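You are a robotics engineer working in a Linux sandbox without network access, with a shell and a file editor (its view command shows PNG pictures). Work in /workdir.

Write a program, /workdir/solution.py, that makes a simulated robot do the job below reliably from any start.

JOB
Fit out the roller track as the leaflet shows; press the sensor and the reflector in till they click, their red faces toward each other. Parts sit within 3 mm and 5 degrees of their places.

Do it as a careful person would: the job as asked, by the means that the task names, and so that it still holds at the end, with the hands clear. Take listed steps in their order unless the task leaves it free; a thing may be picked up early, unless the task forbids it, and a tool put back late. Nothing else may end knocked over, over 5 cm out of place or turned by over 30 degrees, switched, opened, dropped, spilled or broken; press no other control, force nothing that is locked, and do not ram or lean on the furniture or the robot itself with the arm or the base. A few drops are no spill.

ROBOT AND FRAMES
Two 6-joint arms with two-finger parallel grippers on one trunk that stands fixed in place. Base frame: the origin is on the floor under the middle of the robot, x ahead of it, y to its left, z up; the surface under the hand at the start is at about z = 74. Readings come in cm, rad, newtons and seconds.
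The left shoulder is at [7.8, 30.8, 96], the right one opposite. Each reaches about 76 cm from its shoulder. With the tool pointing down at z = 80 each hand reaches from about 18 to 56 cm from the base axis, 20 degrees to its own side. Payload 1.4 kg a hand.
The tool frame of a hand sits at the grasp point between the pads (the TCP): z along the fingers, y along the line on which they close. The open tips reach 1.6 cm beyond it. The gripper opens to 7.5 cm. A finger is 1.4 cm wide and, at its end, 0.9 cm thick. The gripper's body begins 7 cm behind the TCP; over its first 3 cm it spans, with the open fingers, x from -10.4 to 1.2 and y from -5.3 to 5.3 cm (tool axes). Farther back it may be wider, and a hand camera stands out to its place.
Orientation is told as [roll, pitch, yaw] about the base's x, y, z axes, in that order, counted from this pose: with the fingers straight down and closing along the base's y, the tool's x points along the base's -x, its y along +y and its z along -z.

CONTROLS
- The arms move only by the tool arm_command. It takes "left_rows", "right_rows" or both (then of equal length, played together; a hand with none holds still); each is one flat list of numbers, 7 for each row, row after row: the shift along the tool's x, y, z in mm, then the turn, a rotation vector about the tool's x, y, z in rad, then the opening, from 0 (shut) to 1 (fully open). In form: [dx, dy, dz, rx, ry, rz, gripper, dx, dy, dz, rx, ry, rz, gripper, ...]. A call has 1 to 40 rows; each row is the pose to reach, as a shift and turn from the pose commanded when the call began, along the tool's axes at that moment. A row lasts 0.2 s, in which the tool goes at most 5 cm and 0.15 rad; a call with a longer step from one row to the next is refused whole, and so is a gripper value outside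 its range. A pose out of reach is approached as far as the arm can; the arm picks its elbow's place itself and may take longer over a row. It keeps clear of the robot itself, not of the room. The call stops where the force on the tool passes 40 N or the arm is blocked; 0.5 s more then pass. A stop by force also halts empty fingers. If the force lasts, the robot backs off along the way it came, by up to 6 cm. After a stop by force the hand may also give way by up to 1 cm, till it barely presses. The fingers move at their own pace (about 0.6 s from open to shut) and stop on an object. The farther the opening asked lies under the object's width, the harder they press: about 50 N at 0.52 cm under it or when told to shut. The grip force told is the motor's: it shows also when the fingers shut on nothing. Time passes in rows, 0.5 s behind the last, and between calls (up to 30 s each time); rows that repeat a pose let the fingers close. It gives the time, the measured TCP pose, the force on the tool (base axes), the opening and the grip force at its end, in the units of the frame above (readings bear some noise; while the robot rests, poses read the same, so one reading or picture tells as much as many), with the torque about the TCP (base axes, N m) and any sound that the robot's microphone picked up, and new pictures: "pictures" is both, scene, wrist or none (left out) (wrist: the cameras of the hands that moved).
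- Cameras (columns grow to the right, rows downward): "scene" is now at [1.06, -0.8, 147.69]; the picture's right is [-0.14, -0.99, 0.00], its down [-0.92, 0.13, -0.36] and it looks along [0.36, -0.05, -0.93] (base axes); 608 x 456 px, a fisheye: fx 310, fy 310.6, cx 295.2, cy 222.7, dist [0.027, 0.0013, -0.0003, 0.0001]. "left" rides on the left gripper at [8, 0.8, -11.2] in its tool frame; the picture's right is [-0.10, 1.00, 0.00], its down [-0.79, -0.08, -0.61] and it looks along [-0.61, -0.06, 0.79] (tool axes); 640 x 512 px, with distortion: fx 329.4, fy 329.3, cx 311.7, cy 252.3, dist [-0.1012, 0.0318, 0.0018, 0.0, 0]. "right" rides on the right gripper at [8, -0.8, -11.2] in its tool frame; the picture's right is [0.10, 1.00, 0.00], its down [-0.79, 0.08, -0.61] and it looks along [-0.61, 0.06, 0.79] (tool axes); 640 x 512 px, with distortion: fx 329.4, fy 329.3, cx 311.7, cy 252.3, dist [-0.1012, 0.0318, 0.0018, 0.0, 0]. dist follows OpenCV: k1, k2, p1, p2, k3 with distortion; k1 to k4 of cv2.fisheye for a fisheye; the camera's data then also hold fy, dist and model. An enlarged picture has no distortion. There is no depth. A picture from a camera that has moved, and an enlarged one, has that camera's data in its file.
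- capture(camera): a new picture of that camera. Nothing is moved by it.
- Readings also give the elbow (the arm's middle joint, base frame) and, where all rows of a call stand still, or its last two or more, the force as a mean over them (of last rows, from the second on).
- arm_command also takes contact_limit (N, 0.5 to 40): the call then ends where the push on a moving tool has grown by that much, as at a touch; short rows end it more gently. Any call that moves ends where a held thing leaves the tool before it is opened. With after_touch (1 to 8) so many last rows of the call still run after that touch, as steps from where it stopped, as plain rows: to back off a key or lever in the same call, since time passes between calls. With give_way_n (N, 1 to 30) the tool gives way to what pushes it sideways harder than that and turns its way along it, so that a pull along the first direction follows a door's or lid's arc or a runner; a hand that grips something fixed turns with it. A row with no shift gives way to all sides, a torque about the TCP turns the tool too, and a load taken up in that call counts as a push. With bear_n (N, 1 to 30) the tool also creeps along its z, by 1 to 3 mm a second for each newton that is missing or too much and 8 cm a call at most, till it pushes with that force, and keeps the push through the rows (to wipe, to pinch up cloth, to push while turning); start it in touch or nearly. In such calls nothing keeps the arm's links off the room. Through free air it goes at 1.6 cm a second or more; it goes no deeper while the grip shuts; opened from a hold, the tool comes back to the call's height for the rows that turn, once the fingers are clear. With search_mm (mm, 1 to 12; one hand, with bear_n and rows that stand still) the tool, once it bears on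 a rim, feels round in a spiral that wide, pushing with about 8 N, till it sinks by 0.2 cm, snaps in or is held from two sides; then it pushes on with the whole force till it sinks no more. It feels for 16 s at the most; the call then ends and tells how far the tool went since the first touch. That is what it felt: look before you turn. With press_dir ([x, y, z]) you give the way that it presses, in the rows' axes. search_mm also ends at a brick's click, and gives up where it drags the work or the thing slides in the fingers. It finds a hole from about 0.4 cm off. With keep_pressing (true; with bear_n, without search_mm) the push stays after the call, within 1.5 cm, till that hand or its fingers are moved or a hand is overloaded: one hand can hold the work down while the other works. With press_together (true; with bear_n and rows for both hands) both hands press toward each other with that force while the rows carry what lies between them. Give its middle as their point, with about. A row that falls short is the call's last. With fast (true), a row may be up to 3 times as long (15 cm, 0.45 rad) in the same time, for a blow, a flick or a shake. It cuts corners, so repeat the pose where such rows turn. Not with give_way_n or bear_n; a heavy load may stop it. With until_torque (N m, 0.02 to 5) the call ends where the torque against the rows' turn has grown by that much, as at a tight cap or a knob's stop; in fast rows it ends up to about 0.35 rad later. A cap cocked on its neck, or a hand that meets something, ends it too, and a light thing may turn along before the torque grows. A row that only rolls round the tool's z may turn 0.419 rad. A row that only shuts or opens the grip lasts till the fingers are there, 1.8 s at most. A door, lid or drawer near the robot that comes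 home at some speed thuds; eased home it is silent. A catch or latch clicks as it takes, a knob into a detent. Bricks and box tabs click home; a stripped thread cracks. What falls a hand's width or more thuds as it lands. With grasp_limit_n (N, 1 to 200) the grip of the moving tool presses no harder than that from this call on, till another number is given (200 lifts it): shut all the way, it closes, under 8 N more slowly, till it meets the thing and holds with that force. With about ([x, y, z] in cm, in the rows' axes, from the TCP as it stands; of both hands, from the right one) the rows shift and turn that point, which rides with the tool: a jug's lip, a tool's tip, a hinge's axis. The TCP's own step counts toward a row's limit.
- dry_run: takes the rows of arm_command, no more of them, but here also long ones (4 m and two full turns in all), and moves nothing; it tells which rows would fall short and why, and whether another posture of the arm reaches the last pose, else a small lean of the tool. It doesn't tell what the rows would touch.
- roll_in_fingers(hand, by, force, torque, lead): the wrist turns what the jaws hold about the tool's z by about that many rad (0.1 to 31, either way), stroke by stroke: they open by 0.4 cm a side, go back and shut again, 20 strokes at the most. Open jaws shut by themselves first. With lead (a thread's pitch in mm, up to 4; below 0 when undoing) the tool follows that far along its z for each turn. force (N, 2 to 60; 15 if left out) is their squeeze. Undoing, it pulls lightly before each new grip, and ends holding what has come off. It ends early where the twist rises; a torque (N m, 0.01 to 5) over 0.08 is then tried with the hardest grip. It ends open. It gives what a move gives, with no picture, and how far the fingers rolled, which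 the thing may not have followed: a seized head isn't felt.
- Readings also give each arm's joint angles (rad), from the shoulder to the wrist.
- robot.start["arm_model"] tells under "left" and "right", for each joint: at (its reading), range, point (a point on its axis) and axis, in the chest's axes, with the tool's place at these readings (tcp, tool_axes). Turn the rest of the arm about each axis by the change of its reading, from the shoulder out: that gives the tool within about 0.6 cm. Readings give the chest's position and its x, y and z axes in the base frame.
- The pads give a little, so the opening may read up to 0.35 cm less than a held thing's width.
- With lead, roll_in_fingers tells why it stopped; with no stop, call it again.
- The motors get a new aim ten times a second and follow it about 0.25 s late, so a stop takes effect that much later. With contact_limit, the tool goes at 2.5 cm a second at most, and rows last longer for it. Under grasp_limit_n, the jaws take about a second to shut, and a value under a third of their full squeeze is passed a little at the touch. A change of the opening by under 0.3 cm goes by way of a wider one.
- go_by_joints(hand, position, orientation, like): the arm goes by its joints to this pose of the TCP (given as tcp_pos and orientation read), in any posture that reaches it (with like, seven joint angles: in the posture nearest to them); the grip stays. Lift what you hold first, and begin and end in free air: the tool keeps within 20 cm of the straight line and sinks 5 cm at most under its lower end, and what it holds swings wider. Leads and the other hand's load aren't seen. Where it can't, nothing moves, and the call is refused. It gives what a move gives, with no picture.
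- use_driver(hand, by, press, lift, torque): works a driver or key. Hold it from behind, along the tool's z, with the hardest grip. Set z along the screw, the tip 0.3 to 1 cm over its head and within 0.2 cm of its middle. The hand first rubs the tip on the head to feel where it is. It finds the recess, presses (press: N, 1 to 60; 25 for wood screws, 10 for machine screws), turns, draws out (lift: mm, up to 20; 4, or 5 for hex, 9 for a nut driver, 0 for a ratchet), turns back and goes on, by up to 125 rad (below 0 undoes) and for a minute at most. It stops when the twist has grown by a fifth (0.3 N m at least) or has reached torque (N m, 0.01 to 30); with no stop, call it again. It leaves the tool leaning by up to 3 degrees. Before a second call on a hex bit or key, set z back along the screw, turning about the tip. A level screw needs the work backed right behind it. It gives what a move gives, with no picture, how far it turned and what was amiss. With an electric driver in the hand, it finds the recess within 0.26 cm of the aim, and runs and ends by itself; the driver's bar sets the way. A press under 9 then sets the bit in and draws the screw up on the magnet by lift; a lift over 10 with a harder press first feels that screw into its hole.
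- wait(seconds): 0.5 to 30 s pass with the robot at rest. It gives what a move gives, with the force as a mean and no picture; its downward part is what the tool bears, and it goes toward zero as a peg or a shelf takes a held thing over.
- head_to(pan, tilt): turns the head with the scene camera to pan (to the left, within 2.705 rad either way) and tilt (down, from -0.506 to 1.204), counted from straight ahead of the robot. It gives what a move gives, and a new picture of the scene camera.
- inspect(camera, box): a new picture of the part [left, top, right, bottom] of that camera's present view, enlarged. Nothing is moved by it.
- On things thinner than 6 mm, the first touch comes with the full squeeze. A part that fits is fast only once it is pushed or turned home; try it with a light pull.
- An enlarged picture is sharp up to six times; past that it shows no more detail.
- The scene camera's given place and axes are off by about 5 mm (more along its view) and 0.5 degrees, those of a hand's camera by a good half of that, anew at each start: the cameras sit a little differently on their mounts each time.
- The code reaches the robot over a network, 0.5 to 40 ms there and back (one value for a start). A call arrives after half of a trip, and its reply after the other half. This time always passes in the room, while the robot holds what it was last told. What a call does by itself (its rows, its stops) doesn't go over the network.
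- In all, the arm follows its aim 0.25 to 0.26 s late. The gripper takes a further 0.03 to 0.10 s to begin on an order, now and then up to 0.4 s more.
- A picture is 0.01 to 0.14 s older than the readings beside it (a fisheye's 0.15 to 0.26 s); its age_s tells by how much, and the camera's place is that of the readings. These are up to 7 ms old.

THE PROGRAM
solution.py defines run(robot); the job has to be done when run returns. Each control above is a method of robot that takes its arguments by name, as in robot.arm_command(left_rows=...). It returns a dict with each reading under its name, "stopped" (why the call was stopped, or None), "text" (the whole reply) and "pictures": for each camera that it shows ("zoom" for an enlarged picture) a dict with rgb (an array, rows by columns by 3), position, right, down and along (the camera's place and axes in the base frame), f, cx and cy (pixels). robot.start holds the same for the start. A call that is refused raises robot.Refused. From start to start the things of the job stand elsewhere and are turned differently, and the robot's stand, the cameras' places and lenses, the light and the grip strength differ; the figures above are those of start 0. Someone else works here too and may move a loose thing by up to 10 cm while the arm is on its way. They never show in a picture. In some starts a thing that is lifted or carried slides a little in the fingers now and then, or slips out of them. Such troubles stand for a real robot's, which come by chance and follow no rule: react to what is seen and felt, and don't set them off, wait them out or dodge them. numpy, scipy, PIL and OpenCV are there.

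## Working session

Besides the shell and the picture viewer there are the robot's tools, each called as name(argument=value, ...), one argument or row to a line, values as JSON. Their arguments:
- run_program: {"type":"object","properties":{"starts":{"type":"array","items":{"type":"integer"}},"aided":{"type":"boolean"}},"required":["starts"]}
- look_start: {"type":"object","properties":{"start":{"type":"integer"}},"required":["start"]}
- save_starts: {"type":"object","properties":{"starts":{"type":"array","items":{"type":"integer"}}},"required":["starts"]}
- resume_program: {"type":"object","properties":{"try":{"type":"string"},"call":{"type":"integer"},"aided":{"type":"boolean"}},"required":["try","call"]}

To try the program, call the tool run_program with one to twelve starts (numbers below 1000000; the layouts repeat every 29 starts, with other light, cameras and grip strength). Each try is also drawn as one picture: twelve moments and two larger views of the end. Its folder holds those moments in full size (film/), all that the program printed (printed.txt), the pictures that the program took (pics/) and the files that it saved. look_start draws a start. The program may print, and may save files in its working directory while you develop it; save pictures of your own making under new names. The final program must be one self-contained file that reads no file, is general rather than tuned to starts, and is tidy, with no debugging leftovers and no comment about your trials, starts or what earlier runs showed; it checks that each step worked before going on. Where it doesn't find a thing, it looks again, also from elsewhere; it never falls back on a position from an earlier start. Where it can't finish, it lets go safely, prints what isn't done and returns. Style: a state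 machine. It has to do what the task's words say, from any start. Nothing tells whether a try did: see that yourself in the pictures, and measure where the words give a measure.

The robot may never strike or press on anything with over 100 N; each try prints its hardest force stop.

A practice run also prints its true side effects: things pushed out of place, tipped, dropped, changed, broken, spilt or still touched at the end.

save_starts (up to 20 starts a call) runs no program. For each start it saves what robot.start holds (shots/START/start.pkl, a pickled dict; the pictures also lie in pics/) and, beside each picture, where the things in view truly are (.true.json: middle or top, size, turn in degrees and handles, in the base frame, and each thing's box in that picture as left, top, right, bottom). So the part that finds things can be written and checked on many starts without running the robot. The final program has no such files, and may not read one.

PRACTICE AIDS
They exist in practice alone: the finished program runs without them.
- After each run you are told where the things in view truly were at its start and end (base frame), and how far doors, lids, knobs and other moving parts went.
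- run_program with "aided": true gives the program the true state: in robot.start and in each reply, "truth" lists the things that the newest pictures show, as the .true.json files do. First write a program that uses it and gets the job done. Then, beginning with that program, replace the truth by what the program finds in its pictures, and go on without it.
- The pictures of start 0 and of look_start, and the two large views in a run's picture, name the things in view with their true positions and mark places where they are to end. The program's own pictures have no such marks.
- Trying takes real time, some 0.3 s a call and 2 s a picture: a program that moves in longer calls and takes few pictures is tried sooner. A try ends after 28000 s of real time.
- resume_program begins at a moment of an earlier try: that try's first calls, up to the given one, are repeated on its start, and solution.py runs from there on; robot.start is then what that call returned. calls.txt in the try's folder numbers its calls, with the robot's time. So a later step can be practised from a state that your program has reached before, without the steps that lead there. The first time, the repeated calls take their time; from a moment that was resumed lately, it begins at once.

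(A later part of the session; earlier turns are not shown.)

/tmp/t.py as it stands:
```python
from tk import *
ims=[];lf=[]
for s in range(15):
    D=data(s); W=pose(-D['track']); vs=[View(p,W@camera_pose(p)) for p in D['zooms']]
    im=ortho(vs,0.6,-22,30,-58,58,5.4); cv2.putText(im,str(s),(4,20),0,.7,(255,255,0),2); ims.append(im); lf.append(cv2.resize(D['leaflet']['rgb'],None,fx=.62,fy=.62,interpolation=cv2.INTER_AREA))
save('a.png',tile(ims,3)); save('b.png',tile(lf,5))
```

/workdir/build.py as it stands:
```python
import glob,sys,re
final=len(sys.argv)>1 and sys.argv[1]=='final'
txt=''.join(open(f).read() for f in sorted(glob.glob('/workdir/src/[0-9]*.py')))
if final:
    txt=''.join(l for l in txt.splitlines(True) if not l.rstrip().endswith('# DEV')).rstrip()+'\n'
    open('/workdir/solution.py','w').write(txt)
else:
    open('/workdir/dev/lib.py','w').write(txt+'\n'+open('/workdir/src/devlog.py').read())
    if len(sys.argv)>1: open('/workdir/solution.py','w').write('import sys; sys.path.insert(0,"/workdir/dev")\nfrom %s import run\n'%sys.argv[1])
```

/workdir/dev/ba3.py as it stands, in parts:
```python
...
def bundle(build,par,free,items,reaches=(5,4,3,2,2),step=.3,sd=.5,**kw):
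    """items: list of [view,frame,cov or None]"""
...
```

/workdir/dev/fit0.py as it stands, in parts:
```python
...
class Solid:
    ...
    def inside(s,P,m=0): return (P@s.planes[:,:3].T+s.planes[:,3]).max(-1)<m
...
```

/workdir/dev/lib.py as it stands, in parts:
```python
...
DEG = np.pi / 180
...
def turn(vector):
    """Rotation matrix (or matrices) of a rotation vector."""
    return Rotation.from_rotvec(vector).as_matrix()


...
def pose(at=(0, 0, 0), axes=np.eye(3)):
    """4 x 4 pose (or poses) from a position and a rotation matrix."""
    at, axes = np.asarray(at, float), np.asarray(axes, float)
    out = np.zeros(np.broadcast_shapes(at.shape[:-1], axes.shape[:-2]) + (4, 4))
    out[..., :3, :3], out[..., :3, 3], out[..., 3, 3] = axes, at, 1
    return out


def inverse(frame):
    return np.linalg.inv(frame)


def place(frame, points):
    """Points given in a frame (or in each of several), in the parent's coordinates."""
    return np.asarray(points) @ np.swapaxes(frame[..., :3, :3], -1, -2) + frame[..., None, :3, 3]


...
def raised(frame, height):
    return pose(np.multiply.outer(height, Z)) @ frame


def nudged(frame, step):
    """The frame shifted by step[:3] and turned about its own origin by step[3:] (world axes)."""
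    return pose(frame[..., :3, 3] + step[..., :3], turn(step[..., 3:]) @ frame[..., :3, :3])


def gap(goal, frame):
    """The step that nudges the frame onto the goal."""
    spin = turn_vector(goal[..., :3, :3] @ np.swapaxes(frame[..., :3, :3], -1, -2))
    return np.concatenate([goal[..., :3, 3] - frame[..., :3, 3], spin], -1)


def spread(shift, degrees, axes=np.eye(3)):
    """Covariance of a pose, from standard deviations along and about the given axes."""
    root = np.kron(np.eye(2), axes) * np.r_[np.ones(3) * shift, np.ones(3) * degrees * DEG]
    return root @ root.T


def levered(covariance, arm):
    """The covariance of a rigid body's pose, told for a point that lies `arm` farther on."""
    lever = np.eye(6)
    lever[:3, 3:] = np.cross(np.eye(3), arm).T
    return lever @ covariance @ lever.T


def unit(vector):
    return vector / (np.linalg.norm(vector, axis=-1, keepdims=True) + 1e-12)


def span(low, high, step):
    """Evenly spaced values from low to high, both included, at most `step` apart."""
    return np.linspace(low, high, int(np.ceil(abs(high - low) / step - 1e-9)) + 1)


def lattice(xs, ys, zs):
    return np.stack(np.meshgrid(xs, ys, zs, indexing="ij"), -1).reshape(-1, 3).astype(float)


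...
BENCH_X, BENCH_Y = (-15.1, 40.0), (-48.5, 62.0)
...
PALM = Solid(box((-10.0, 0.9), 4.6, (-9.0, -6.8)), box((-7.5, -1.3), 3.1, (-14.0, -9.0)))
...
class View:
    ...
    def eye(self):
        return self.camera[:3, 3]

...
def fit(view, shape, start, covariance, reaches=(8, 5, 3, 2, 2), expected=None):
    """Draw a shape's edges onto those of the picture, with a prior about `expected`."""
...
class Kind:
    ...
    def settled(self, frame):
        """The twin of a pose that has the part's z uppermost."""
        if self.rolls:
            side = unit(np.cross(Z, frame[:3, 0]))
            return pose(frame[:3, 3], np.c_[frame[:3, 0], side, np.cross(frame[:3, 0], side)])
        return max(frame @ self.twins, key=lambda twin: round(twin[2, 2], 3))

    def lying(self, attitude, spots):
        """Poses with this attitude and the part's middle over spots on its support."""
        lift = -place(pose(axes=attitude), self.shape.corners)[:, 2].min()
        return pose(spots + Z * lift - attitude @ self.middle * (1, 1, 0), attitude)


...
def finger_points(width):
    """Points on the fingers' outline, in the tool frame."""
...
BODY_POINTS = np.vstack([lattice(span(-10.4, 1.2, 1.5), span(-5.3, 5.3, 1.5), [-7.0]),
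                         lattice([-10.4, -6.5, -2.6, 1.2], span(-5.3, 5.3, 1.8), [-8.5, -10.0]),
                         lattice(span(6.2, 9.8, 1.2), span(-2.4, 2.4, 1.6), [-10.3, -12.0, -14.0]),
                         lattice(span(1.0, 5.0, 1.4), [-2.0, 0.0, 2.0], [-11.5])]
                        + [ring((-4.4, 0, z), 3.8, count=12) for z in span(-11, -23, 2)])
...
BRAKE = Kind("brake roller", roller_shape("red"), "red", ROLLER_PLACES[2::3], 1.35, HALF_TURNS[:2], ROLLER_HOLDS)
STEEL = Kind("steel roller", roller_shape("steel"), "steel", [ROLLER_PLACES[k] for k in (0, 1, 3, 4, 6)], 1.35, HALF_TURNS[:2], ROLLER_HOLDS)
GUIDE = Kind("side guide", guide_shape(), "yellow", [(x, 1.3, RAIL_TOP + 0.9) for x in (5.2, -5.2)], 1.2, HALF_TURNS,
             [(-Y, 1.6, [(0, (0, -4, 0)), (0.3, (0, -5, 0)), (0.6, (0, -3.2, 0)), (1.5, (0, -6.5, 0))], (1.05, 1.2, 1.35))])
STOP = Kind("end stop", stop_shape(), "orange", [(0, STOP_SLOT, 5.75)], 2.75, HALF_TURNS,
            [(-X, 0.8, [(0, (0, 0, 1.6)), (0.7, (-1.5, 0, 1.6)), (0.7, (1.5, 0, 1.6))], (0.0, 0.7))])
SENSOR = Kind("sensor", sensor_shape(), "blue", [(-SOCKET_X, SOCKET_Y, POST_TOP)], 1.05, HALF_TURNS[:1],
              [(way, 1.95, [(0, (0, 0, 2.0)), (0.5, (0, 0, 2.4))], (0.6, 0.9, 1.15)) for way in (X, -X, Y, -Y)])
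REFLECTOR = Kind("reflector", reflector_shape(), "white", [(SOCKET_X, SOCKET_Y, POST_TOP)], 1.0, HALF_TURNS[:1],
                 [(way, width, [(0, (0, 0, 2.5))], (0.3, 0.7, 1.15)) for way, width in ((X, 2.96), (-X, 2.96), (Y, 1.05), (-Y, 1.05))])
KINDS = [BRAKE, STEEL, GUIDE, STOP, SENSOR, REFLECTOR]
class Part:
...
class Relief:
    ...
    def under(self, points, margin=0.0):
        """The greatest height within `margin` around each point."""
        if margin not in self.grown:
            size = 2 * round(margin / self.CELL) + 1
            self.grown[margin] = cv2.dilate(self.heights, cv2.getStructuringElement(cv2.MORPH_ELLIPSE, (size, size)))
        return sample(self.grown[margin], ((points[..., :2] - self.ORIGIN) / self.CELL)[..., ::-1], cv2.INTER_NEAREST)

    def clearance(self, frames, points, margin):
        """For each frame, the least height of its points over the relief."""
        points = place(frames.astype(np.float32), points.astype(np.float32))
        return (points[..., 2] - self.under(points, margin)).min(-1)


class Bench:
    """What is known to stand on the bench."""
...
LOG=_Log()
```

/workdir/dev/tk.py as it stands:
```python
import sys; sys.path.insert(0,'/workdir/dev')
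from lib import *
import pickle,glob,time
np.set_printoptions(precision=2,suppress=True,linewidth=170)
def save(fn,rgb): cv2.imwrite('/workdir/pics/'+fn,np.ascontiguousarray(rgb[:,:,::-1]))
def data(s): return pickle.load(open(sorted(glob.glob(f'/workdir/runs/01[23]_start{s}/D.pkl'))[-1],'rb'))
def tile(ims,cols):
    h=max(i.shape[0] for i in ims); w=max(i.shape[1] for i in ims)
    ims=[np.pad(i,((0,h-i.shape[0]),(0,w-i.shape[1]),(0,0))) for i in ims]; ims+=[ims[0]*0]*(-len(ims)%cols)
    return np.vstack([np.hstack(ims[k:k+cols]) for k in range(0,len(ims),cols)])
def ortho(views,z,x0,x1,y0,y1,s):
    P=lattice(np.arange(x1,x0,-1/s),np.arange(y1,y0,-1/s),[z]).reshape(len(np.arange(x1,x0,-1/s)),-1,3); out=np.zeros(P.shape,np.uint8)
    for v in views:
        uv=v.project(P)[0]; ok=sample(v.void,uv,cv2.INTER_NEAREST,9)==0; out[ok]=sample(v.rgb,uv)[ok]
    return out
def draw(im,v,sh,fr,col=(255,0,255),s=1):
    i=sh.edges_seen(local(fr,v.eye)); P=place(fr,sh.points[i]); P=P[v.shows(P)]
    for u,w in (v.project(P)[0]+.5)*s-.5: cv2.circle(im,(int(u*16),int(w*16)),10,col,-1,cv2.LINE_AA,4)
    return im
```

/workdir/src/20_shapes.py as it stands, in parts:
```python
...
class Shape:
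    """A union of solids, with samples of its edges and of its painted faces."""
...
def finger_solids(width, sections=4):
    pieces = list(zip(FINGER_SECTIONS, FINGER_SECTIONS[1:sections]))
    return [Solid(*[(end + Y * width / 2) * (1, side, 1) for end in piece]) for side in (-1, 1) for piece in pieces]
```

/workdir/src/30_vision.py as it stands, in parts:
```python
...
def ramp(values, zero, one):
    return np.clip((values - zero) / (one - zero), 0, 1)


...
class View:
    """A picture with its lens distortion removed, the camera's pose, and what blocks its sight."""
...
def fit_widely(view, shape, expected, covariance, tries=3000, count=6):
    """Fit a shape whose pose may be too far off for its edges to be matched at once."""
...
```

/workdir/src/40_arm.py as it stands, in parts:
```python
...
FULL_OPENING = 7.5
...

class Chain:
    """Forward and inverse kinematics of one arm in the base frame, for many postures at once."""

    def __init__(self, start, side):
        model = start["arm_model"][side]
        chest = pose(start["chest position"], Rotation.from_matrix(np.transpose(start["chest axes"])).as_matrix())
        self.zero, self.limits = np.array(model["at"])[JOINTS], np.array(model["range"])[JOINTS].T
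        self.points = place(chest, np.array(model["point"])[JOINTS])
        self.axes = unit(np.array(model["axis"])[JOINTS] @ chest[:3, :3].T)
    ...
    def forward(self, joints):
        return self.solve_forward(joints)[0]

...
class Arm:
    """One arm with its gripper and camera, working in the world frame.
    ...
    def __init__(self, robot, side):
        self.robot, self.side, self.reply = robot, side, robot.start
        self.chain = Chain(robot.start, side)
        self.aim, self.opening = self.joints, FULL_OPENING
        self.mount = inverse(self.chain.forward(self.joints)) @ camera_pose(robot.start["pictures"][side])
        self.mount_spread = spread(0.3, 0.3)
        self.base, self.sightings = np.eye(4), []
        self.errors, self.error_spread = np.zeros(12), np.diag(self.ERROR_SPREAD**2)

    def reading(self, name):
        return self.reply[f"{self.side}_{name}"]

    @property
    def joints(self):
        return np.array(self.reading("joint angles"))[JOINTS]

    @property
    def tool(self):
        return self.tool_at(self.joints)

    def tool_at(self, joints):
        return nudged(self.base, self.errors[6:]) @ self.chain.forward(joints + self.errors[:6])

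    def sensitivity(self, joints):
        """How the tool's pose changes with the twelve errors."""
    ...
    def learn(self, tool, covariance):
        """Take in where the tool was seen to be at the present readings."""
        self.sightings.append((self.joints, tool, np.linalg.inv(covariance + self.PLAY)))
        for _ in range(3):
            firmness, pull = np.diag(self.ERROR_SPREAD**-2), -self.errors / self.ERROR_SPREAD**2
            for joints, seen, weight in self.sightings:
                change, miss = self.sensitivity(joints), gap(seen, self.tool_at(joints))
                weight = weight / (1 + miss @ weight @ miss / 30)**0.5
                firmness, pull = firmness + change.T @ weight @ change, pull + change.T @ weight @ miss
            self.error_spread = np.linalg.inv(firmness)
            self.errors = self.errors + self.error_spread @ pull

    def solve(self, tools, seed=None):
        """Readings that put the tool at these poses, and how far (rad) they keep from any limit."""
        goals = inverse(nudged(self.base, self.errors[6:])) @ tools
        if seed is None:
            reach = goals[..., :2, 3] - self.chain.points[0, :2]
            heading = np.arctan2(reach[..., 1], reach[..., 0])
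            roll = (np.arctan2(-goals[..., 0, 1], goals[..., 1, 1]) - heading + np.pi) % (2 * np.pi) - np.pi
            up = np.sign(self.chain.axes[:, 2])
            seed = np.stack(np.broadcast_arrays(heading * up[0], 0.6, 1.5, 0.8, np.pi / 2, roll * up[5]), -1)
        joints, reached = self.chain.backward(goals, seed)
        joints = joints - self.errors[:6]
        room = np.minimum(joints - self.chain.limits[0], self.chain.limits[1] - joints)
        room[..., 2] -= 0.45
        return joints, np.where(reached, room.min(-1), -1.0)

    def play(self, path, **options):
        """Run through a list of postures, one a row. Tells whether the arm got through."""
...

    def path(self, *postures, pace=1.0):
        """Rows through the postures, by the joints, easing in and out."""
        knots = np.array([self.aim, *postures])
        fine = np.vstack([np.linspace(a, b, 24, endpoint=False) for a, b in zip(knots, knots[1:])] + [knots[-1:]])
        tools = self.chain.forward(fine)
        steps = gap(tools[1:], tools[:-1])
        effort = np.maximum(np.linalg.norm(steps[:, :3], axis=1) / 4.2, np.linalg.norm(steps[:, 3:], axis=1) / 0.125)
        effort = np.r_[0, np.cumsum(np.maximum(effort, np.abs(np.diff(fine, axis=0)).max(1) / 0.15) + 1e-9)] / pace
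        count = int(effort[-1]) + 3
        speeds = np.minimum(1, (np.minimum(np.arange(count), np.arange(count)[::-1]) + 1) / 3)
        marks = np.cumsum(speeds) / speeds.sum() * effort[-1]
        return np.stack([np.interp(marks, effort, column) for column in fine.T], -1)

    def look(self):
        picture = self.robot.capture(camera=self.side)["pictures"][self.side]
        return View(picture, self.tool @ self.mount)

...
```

```bash
cd /workdir
cp dev/t.py dev/survey_test.py
python - <<'E'
f='src/40_arm.py'; s=open(f).read()
s=s.replace("self.base, self.sightings = np.eye(4), []","self.base, self.trim, self.tint, self.sightings = np.eye(4), np.eye(4), (1, 1, 1), []")
s=s.replace('''        return nudged(self.base, self.errors[6:]) @ self.chain.forward(joints + self.errors[:6])
''','''        return self.trim @ nudged(self.base, self.errors[6:]) @ self.chain.forward(joints + self.errors[:6])
''')
s=s.replace('''        self.sightings.append((self.joints, tool, np.linalg.inv(covariance + self.PLAY)))
''','''        self.trim = np.eye(4)
        self.sightings.append((self.joints, tool, np.linalg.inv(covariance + self.PLAY)))
''')
s=s.replace('''            self.errors = self.errors + self.error_spread @ pull
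''','''            self.errors = self.errors + self.error_spread @ pull
        self.trim = tool @ inverse(self.tool)
''')
s=s.replace("goals = inverse(nudged(self.base, self.errors[6:])) @ tools","goals = inverse(self.trim @ nudged(self.base, self.errors[6:])) @ tools")
s=s.replace("room[..., 2] -= 0.45","room[..., 2] = 0.7 * (room[..., 2] - 0.36)")
s=s.replace('''        knots = np.array([self.aim, *postures])
        fine = np.vstack([np.linspace(a, b, 24, endpoint=False) for a, b in zip(knots, knots[1:])] + [knots[-1:]])
''','''        fine = subdivided(postures, 24)
''').replace("def path(self, *postures, pace=1.0):","def path(self, postures, pace=1.0):")
s=s.replace('''class Chain:''','''def subdivided(postures, count):
    return np.vstack([np.linspace(a, b, count, endpoint=False) for a, b in zip(postures, postures[1:])] + [postures[-1]])


class Chain:''')
a=s.index("    def look(self):")
s=s[:a]+'''    def glide(self, tool, step=0.6, **options):
        """Go in a straight line, by at most `step` a row. Tells whether the arm got through."""
        way = gap(tool, self.tool)
        count = int(max(np.linalg.norm(way[:3]) / step, np.linalg.norm(way[3:]) / 0.07)) + 1
        joints, room = self.solve(nudged(self.tool, np.outer(np.arange(1, count + 1) / count, way)), self.joints)
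        return room.min() > -0.03 and self.play(joints + self.aim - self.joints, **options)

    def settle(self, tool, within=0.04, tries=4, **options):
        """Make up for what the soft joints lag behind, until the readings give this pose."""
        for _ in range(tries):
            miss = gap(tool, self.tool) * (1, 1, 0.5, 10, 10, 10)
            if np.abs(miss).max() < within or not self.glide(nudged(self.tool, 0.8 * gap(tool, self.tool)), **options):
                break

    def set_opening(self, width):
        self.opening = float(np.clip(width, 0, FULL_OPENING))
        self.play([self.aim] * 4)

    def look(self):
        picture = self.robot.capture(camera=self.side)["pictures"][self.side]
        return View(picture, self.tool @ self.mount, self.tint)

    def hand(self):
        """The gripper, as something that blocks the sight."""
        return self.tool, finger_solids(self.reading("width")) + [PALM]

    def find_mount(self, view):
        """Refine the camera's place on the gripper from the outline of the open fingers."""
        fingers = Shape(finger_solids(self.reading("width"), 3), step=0.15, outline_only=True)
        view.camera = self.mount
        view.nearness = view.void.copy()
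        view.nearness[int(view.centre[1] + 0.2 * view.f):] = 9
        found = fit_widely(view, fingers, np.eye(4), self.mount_spread, count=3)
        if found.edges > 0.3:
            self.mount = inverse(found.pose) @ self.mount
            self.mount_spread = found.covariance + spread(0.03, 0.05)
        LOG.fit("mount", view, fingers, found)  # DEV
        view.camera = self.tool @ self.mount


'''
s=s.replace("self.mount_spread = spread(0.3, 0.3)","self.mount_spread = levered(spread(0.3, 0.25), -self.mount[:3, 3])")
open(f,'w').write(s)
E
cat > src/60_plan.py <<'E'
# ---------------------------------------------------------------------------------- planning

GAPS = (0.25, 0.5, 0.8)
SPINS = (0, -8, 8, -15, 15)


class Reach:
    """The best way for an arm to take each grip on a part that has a given pose.

    When the part is picked, a roller may also be taken askew about its axis, and the fingers should
    open wide; when it is put down, they need only just let go.
    """

    def __init__(self, arm, kind, frame, relief, picking, among=None):
        spins = np.array(SPINS if picking and kind.rolls else (0,))
        twins = (frame @ kind.twins[:, None] @ pose(axes=turn(np.outer(spins * DEG, X)))).reshape(-1, 4, 4)
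        tools = twins[:, None] @ kind.grips
        costs = np.tile((spins / 7.0) ** 2, len(kind.twins))[:, None] + np.zeros(len(kind.grips))
        gaps = np.zeros(costs.shape)
        live = (tools[..., 2, 2] < -0.4) & (np.linalg.norm(tools[..., :2, 3] - arm.shoulder[:2], axis=-1) < 75)
        live &= True if among is None else among
        for width in np.unique(kind.widths):
            free = live & (kind.widths == width)
            for room in GAPS if picking else GAPS[:1]:
                free[free] = relief.clearance(tools[free], finger_points(width + 2 * room), 0.2) > 0.17
                gaps[free] = room
            near = (gaps > 0) & (kind.widths == width)
            fin = finger_points(width + 1.0)
            costs[near] += 1.5 * (relief.clearance(tools[near], fin[fin[:, 2] < 0], 0.6) < 0.5)
        live &= gaps > 0
        live[live] = relief.clearance(tools[live], BODY_POINTS, 1.0) > 0.6
        costs[live] += ramp(relief.clearance(tools[live], BODY_POINTS, 2.0), 3, -1) * 2 + picking * 5 * (0.8 - gaps[live])
        if live.any():
            joints, room = arm.solve(tools[live])
            room = np.minimum(room, arm.solve(raised(tools[live], 3.0), joints)[1])
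            costs[live] += np.where(room > 0.03, 5 * ramp(room, 0.4, 0.03) ** 2, np.inf)
        costs[~live] = np.inf
        best = (costs.argmin(0), np.arange(len(kind.grips)))
        self.costs, self.gaps, self.twins = costs[best], gaps[best], twins[best[0]]


class Move:
    """One arm takes a part from where it lies and puts it at a target."""

    def __init__(self, arm, part, pick, put, goal=None):
        kind = part.kind
        costs = kind.grip_costs + pick.costs + put.costs
        best = costs.argmin()
        self.arm, self.part, self.goal, self.cost = arm, part, goal, costs[best]
        self.grip, self.width, self.gap = kind.grips[best], kind.widths[best], pick.gaps[best]
        self.source, self.target = pick.twins[best], put.twins[best]


def plan_direct(bench, arms, parts, goals):
    """The easiest move of one of the parts straight to one of the places, the first one preferred."""
    moves = []
    for goal in goals:
        for part, arm in itertools.product(parts, arms):
            relief = bench.relief(but=part)
            pick = Reach(arm, part.kind, part.pose, relief, True)
            if np.isfinite(pick.costs).any():
                moves.append(Move(arm, part, pick, Reach(arm, part.kind, goal, relief, False, np.isfinite(pick.costs)), goal))
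        if any(np.isfinite(move.cost) for move in moves):
            return min(moves, key=lambda move: move.cost)
    return None


def free_spots(bench, part, arm, relief, count):
    """Poses in which the part can stand on open, level bench beside the track, the best first."""
    kind = part.kind
    spots = lattice(span(BENCH_X[0] + 3.5, 26, 1.0), span(BENCH_Y[0] + 3.5, 50, 1.0), [0])
    spots = spots[(np.abs(spots[:, 0]) > 10) | (np.abs(spots[:, 1]) > 19.5)]
    spots[:, 2] = bench.fixed.under(spots)
    spots = spots[spots[:, 2] < 0.7]
    ranked = []
    for yaw in span(0, 2 * np.pi / min(2, len(kind.twins)), np.pi / 6)[:-1]:
        frames = kind.lying(turn(Z * yaw), spots)
        points = place(frames, kind.cloud[::4])
        level = (np.abs(relief.under(points) - spots[:, 2:]).max(1) < 0.05) & (points[..., 0].min(1) > BENCH_X[0] + 2)
        crowding = np.array([relief.under(points, margin).max(1) - spots[:, 2] for margin in (0.6, 1.5, 3.0)])
        cost = (ramp(crowding[1:], 0, 2.5).sum(0) * 2 + spots[:, 2] + np.linalg.norm(spots - part.middle, axis=1) / 30
                + ((np.linalg.norm(spots[:, :2] - arm.shoulder[:2], axis=1) - 37) / 14) ** 2)
        cost[~level | (crowding[0] > 0.05)] = np.inf
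        for rank in range(4):
            best = cost.argmin()
            if np.isfinite(cost[best]):
                ranked.append((cost[best], rank, frames[best]))
                cost[np.linalg.norm(spots - spots[best], axis=1) < 8] = np.inf
    return [(cost, frame) for cost, _, frame in sorted(ranked, key=lambda entry: entry[0] + entry[1])[:count]]


def plan_aside(bench, arms, part, goal):
    """A move to a spot on the bench from which an arm can take the part on to its place."""
    kind, relief, moves = part.kind, bench.relief(but=part), []
    ends = [Reach(arm, kind, goal, bench.fixed, False) for arm in arms]
    for arm in arms:
        pick = Reach(arm, kind, part.pose, relief, True)
        among = kind.grip_costs + pick.costs < np.sort(kind.grip_costs + pick.costs)[60]
        for cost, frame in free_spots(bench, part, arm, relief, 24) if among.any() else ():
            move = Move(arm, part, pick, Reach(arm, kind, frame, relief, False, among))
            if move.cost + cost < min([other.cost for other in moves], default=np.inf):
                onward = [kind.grip_costs + end.costs + Reach(other, kind, frame, relief, True, kind.grip_costs + end.costs < 6).costs
                          for other, end in zip(arms, ends)]
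                move.cost += cost + min(np.min(onward), 25)
                moves.append(move)
    return min(moves, key=lambda move: move.cost, default=None)


def escape(arm, joints, points, relief, height):
    """Postures that lead from this one up into free air, drawing the hand in where it must."""
    tool, postures = arm.tool_at(joints), [joints]
    inward = unit((arm.shoulder - tool[:3, 3]) * (1, 1, 0))
    for rise in span(1.5, 21, 1.5):
        if relief.clearance(arm.tool_at(postures[-1]), points, 2.0) > height:
            break
        pulls = span(0, max(rise - 3, 0), 1.0)
        tried, room = arm.solve(pose(rise * Z + np.outer(pulls, inward)) @ tool, postures[-1])
        if not (room > 0.02).any():
            break
        postures.append(tried[np.argmax(room > 0.02)])
    return postures


def plan_route(arm, goal, relief, load):
    """Legs (lists of postures) from here to the goal: up, across and down. None if there is no way."""
    points = np.vstack([finger_points(round(max(arm.opening, arm.reading("width")), 1))[::2], BODY_POINTS, load])
    for height, folded in itertools.product((3.0, 6.0, 10.0), (0, 0.5, 1)):
        up, down = escape(arm, arm.aim, points, relief, height), escape(arm, goal, points, relief, height)
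        middle = (up[-1] + down[-1]) / 2
        middle[1:5] += folded * (arm.PARKED - middle)[1:5]
        across = [up[-1], middle, down[-1]]
        if relief.clearance(arm.tool_at(subdivided(across, 20)), points, 2.0).min() > 2.0:
            return [leg for leg in (up, across, down[::-1]) if len(leg) > 1]
    return None


E
python - <<'E'
f='/workdir/src/40_arm.py'; s=open(f).read()
s=s.replace('''    def tool_at(self, joints):''','''    @property
    def shoulder(self):
        return place(self.base, self.chain.points)[0]

    def tool_at(self, joints):''')
open(f,'w').write(s)
E
python build.py; cat > dev/plan_test.py <<'E'
from tk import *
NAMES={'brake roller':BRAKE,'steel roller':STEEL,'side guide':GUIDE,'end stop':STOP,'light sensor':SENSOR,'reflector':REFLECTOR}
LX=[13.4,14.6,14.1,15.1,14.5,12.2,13.5,12.2,14.5,13.5,14.8,14.5,14.5,14.5,14.9]
class R: pass
def scene(s):
    D=data(s); r=R(); r.start=D['start']; arms=[Arm(r,h) for h in('left','right')]; c=D['track']-[.15,.1,0]
    for a in arms: a.base=pose(-c)
    B=Bench(pose([LX[s],-1,0]))
    for t in D['head']['truth']:
        if t['name'] in NAMES:
            k=NAMES[t['name']]; Rm=turn(Z*(t['yaw']+90)*DEG); p=np.array(t['centre'])-c
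            if k is SENSOR: p=p-Rm@[-.39,0,1.08]
            if k is REFLECTOR: p=p-Z*1.4
            if k is GUIDE: p[2]=.9
            B.parts.append(Part(k,pose(p,Rm),1))
    return B,arms
def txt(m):
    t=m.source@m.grip; u=m.target@m.grip
    return '%s%s %.1f t%d/%d g%.1f'%(m.part.kind.name[:2],m.arm.side[0].upper(),m.cost,np.arccos(-t[2,2])/DEG,np.arccos(-u[2,2])/DEG,m.gap)
if __name__=='__main__':
  for s in map(int,sys.argv[1:]):
    B,arms=scene(s); t0=time.time(); L=[]
    for k in KINDS:
        for g in k.places:
            for tries in range(6):
                loose=[p for p in B.parts if p.goal is None]; inside=[p for p in loose if abs(p.middle[0])<5 and abs(p.middle[1])<19]
                mine=[p for p in loose if p.kind is k]
                if not mine: L.append('none'); break
                if inside and not(len(inside)==1 and inside[0].kind is k): p=sorted(inside,key=lambda p:p.kind is k)[0]; m=plan_aside(B,arms,p,p.kind.places[0])
                else:
                    m=plan_direct(B,arms,inside or mine,[g])
                    if m is None: m=plan_aside(B,arms,mine[0],g)
                if m is None: L.append('FAIL %s %s'%(k.name,mine[0].middle)); B.parts.remove(mine[0]); break
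                L.append(txt(m)+('' if m.goal is not None else ' ASIDE(%.0f,%.0f)'%tuple(m.target[:2,3]))); m.part.pose=m.part.kind.settled(m.target); m.part.goal=m.goal
                if m.goal is not None: break
    print(s,'%.0fs'%(time.time()-t0),' | '.join(l for l in L if 'ASIDE' in l or 'FAIL' in l or float(l.split()[1])>3))
E
(python dev/plan_test.py 0 1 2 3 4 5 6 7 > /tmp/o1 2>&1 & python dev/plan_test.py 8 9 10 11 12 13 14 > /tmp/o2 2>&1; wait); cat /tmp/o1 /tmp/o2
```

```text
0 58s stL 9.3 t8/0 g0.5 ASIDE(-12,7) | brL 7.8 t0/0 g0.8 ASIDE(-4,36) | brR 5.9 t37/37 g0.8 | stL 6.0 t45/45 g0.8 | stL 4.8 t0/0 g0.8 ASIDE(-12,11)
1 49s stL 5.0 t22/22 g0.8 ASIDE(-4,29) | reR 2.0 t0/0 g0.8 ASIDE(-12,-14) | stL 3.4 t30/29 g0.8 | stL 6.6 t45/45 g0.8 | siR 3.1 t37/37 g0.8
2 46s stL 6.4 t10/7 g0.8 ASIDE(-5,31) | FAIL brake roller [16.95 29.6   1.1 ] | stL 3.7 t30/29 g0.8 | stL 6.3 t10/7 g0.8 ASIDE(-12,3) | FAIL steel roller [8.15 4.1  1.9 ] | reR 3.3 t22/22 g0.8
3 45s stR 2.6 t7/7 g0.8 ASIDE(-12,4) | brL 5.0 t10/7 g0.8 | FAIL brake roller [13.75 17.2   1.1 ]
4 29s brL 6.2 t23/22 g0.5 | stL 3.6 t8/0 g0.8 | stL 5.6 t15/15 g0.2 | stR 6.7 t30/29 g0.8
5 65s stL 1.5 t0/0 g0.8 ASIDE(8,35) | stR 5.1 t0/0 g0.8 ASIDE(-12,5) | seL 2.8 t29/29 g0.8 ASIDE(-12,-5) | stL 5.1 t16/15 g0.8
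6 27s stL 4.1 t10/7 g0.5 | stL 5.2 t10/7 g0.8 | FAIL steel roller [-6.75 49.7   1.1 ] | seR 3.7 t15/15 g0.8
7 32s brL 6.4 t16/15 g0.8 | FAIL steel roller [25.45 28.4   1.1 ] | seR 8.3 t37/37 g0.8
8 33s brR 6.4 t10/7 g0.8 | brL 3.1 t37/37 g0.8 | stL 7.6 t8/0 g0.5 ASIDE(-12,11) | reR 6.3 t7/7 g0.8
9 7s FAIL brake roller [15.85 30.3   1.5 ] | FAIL brake roller [12.25 40.7   1.8 ] | FAIL steel roller [-9.05 20.8   1.4 ] | FAIL steel roller [-2.65 47.1   1.1 ] | FAIL steel roller [22.75 24.1   1.1 ] | FAIL steel roller [ 5.65 22.2   1.6 ] | FAIL steel roller [ 8.15 35.7   1.7 ] | FAIL side guide [  3.95 -25.9    0.9 ] | FAIL side guide [  7.55 -33.1    0.9 ] | FAIL end stop [  9.95 -38.5    3.6 ] | FAIL sensor [  2.71 -15.11   3.45]
10 35s brL 4.5 t8/0 g0.8 | FAIL brake roller [10.45  4.3   1.1 ] | stL 3.1 t8/0 g0.8 | stL 4.0 t16/15 g0.8 | FAIL steel roller [22.35 31.5   1.1 ] | stL 14.8 t15/0 g0.2 ASIDE(8,38)
11 44s stL 7.8 t8/0 g0.8 ASIDE(8,36) | brL 8.9 t23/22 g0.2 | FAIL steel roller [21.75 24.9   1.1 ]
12 104s brL 6.4 t37/37 g0.8 | stL 4.9 t22/22 g0.8 | stL 26.1 t0/0 g0.8 ASIDE(2,47) | stL 26.2 t0/0 g0.8 ASIDE(2,47) | stL 26.2 t0/0 g0.8 ASIDE(2,47) | stL 26.2 t0/0 g0.8 ASIDE(2,47) | stL 26.2 t0/0 g0.8 ASIDE(2,47) | stL 26.2 t0/0 g0.8 ASIDE(2,47) | seR 1.7 t29/30 g0.8 ASIDE(4,-31)
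13 50s stL 5.4 t15/15 g0.8 ASIDE(-12,0) | stR 8.6 t30/29 g0.2
14 39s stL 5.0 t7/7 g0.8 ASIDE(9,38) | stL 3.2 t16/15 g0.8
```

```bash
cd /workdir; ls -la . src dev runs; wc -l src/*.py
```

```text
.:
total 48
drwxr-xr-x  9 agent agent 4096 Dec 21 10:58 .
drwxr-xr-x 22 root  root  4096 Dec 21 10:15 ..
-rw-r--r--  1 agent agent  546 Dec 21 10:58 build.py
drwxr-xr-x  3 agent agent 4096 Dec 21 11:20 dev
drwxr-xr-x  2 agent agent 4096 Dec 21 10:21 pics
drwxr-xr-x 27 agent agent 4096 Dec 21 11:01 runs
drwxr-xr-x 17 agent agent 4096 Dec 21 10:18 shots
-rw-r--r--  1 agent agent   70 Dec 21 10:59 solution.py
drwxr-xr-x  2 agent agent 4096 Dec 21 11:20 src
drwxr-xr-x  3 agent agent 4096 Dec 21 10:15 start0
drwxr-xr-x  2 agent agent 4096 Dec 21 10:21 tools

dev:
total 186552
drwxr-xr-x 3 agent agent      4096 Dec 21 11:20 .
drwxr-xr-x 9 agent agent      4096 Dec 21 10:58 ..
drwxr-xr-x 2 agent agent      4096 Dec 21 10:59 __pycache__
-rw-r--r-- 1 agent agent      2689 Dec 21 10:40 ba.py
-rw-r--r-- 1 agent agent 190876905 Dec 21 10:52 ba2.pkl
-rw-r--r-- 1 agent agent      2517 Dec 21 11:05 ba3.py
-rw-r--r-- 1 agent agent      2858 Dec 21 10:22 base.py
-rw-r--r-- 1 agent agent     11901 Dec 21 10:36 cal3.pkl
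-rw-r--r-- 1 agent agent      1126 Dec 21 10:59 collect.py
-rw-r--r-- 1 agent agent      1061 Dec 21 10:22 exp1.py
-rw-r--r-- 1 agent agent      9583 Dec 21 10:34 fit0.py
-rw-r--r-- 1 agent agent      2552 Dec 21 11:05 heads.pkl
-rw-r--r-- 1 agent agent     60831 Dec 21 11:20 lib.py
-rw-r--r-- 1 agent agent      2143 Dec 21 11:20 plan_test.py
-rw-r--r-- 1 agent agent      2869 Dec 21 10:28 poses0.pkl
-rw-r--r-- 1 agent agent      1328 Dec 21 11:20 survey_test.py
-rw-r--r-- 1 agent agent      1328 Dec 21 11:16 t.py
-rw-r--r-- 1 agent agent      1481 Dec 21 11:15 t2.py
-rw-r--r-- 1 agent agent      1165 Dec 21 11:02 tk.py
-rw-r--r-- 1 agent agent      3274 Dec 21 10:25 util.py

runs:
total 108
drwxr-xr-x 27 agent agent 4096 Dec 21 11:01 .
drwxr-xr-x  9 agent agent 4096 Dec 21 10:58 ..
drwxr-xr-x  3 agent agent 4096 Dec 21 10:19 002_start1
drwxr-xr-x  4 agent agent 4096 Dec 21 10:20 003_start1
drwxr-xr-x  4 agent agent 4096 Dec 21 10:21 004_start1
drwxr-xr-x  4 agent agent 4096 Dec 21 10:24 005_start1
drwxr-xr-x  4 agent agent 4096 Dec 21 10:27 006_start1
drwxr-xr-x  4 agent agent 4096 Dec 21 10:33 007_start3
drwxr-xr-x  4 agent agent 4096 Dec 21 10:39 008_start1
drwxr-xr-x  4 agent agent 4096 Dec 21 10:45 009_start3
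drwxr-xr-x  4 agent agent 4096 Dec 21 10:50 010_start3
drwxr-xr-x  4 agent agent 4096 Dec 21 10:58 011_start0
drwxr-xr-x  4 agent agent 4096 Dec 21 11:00 012_start0
drwxr-xr-x  4 agent agent 4096 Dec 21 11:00 012_start1
drwxr-xr-x  4 agent agent 4096 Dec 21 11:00 012_start2
drwxr-xr-x  4 agent agent 4096 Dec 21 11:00 012_start3
drwxr-xr-x  4 agent agent 4096 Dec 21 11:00 012_start4
drwxr-xr-x  4 agent agent 4096 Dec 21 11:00 012_start5
drwxr-xr-x  4 agent agent 4096 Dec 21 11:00 012_start6
drwxr-xr-x  4 agent agent 4096 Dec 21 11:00 012_start7
drwxr-xr-x  4 agent agent 4096 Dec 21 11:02 013_start10
drwxr-xr-x  4 agent agent 4096 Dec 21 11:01 013_start11
drwxr-xr-x  4 agent agent 4096 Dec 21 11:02 013_start12
drwxr-xr-x  4 agent agent 4096 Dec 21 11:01 013_start13
drwxr-xr-x  4 agent agent 4096 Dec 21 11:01 013_start14
drwxr-xr-x  4 agent agent 4096 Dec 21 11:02 013_start8
drwxr-xr-x  4 agent agent 4096 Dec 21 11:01 013_start9

src:
total 80
drwxr-xr-x 2 agent agent  4096 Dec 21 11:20 .
drwxr-xr-x 9 agent agent  4096 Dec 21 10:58 ..
-rw-r--r-- 1 agent agent  3137 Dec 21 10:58 10_geometry.py
-rw-r--r-- 1 agent agent 10649 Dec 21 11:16 20_shapes.py
-rw-r--r-- 1 agent agent 18356 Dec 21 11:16 30_vision.py
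-rw-r--r-- 1 agent agent 10091 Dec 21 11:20 40_arm.py
-rw-r--r-- 1 agent agent 11293 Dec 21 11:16 50_bench.py
-rw-r--r-- 1 agent agent  7256 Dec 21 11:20 60_plan.py
-rw-r--r-- 1 agent agent    48 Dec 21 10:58 devlog.py
   93 src/10_geometry.py
  203 src/20_shapes.py
  328 src/30_vision.py
  198 src/40_arm.py
  202 src/50_bench.py
  136 src/60_plan.py
    3 src/devlog.py
 1163 total
```

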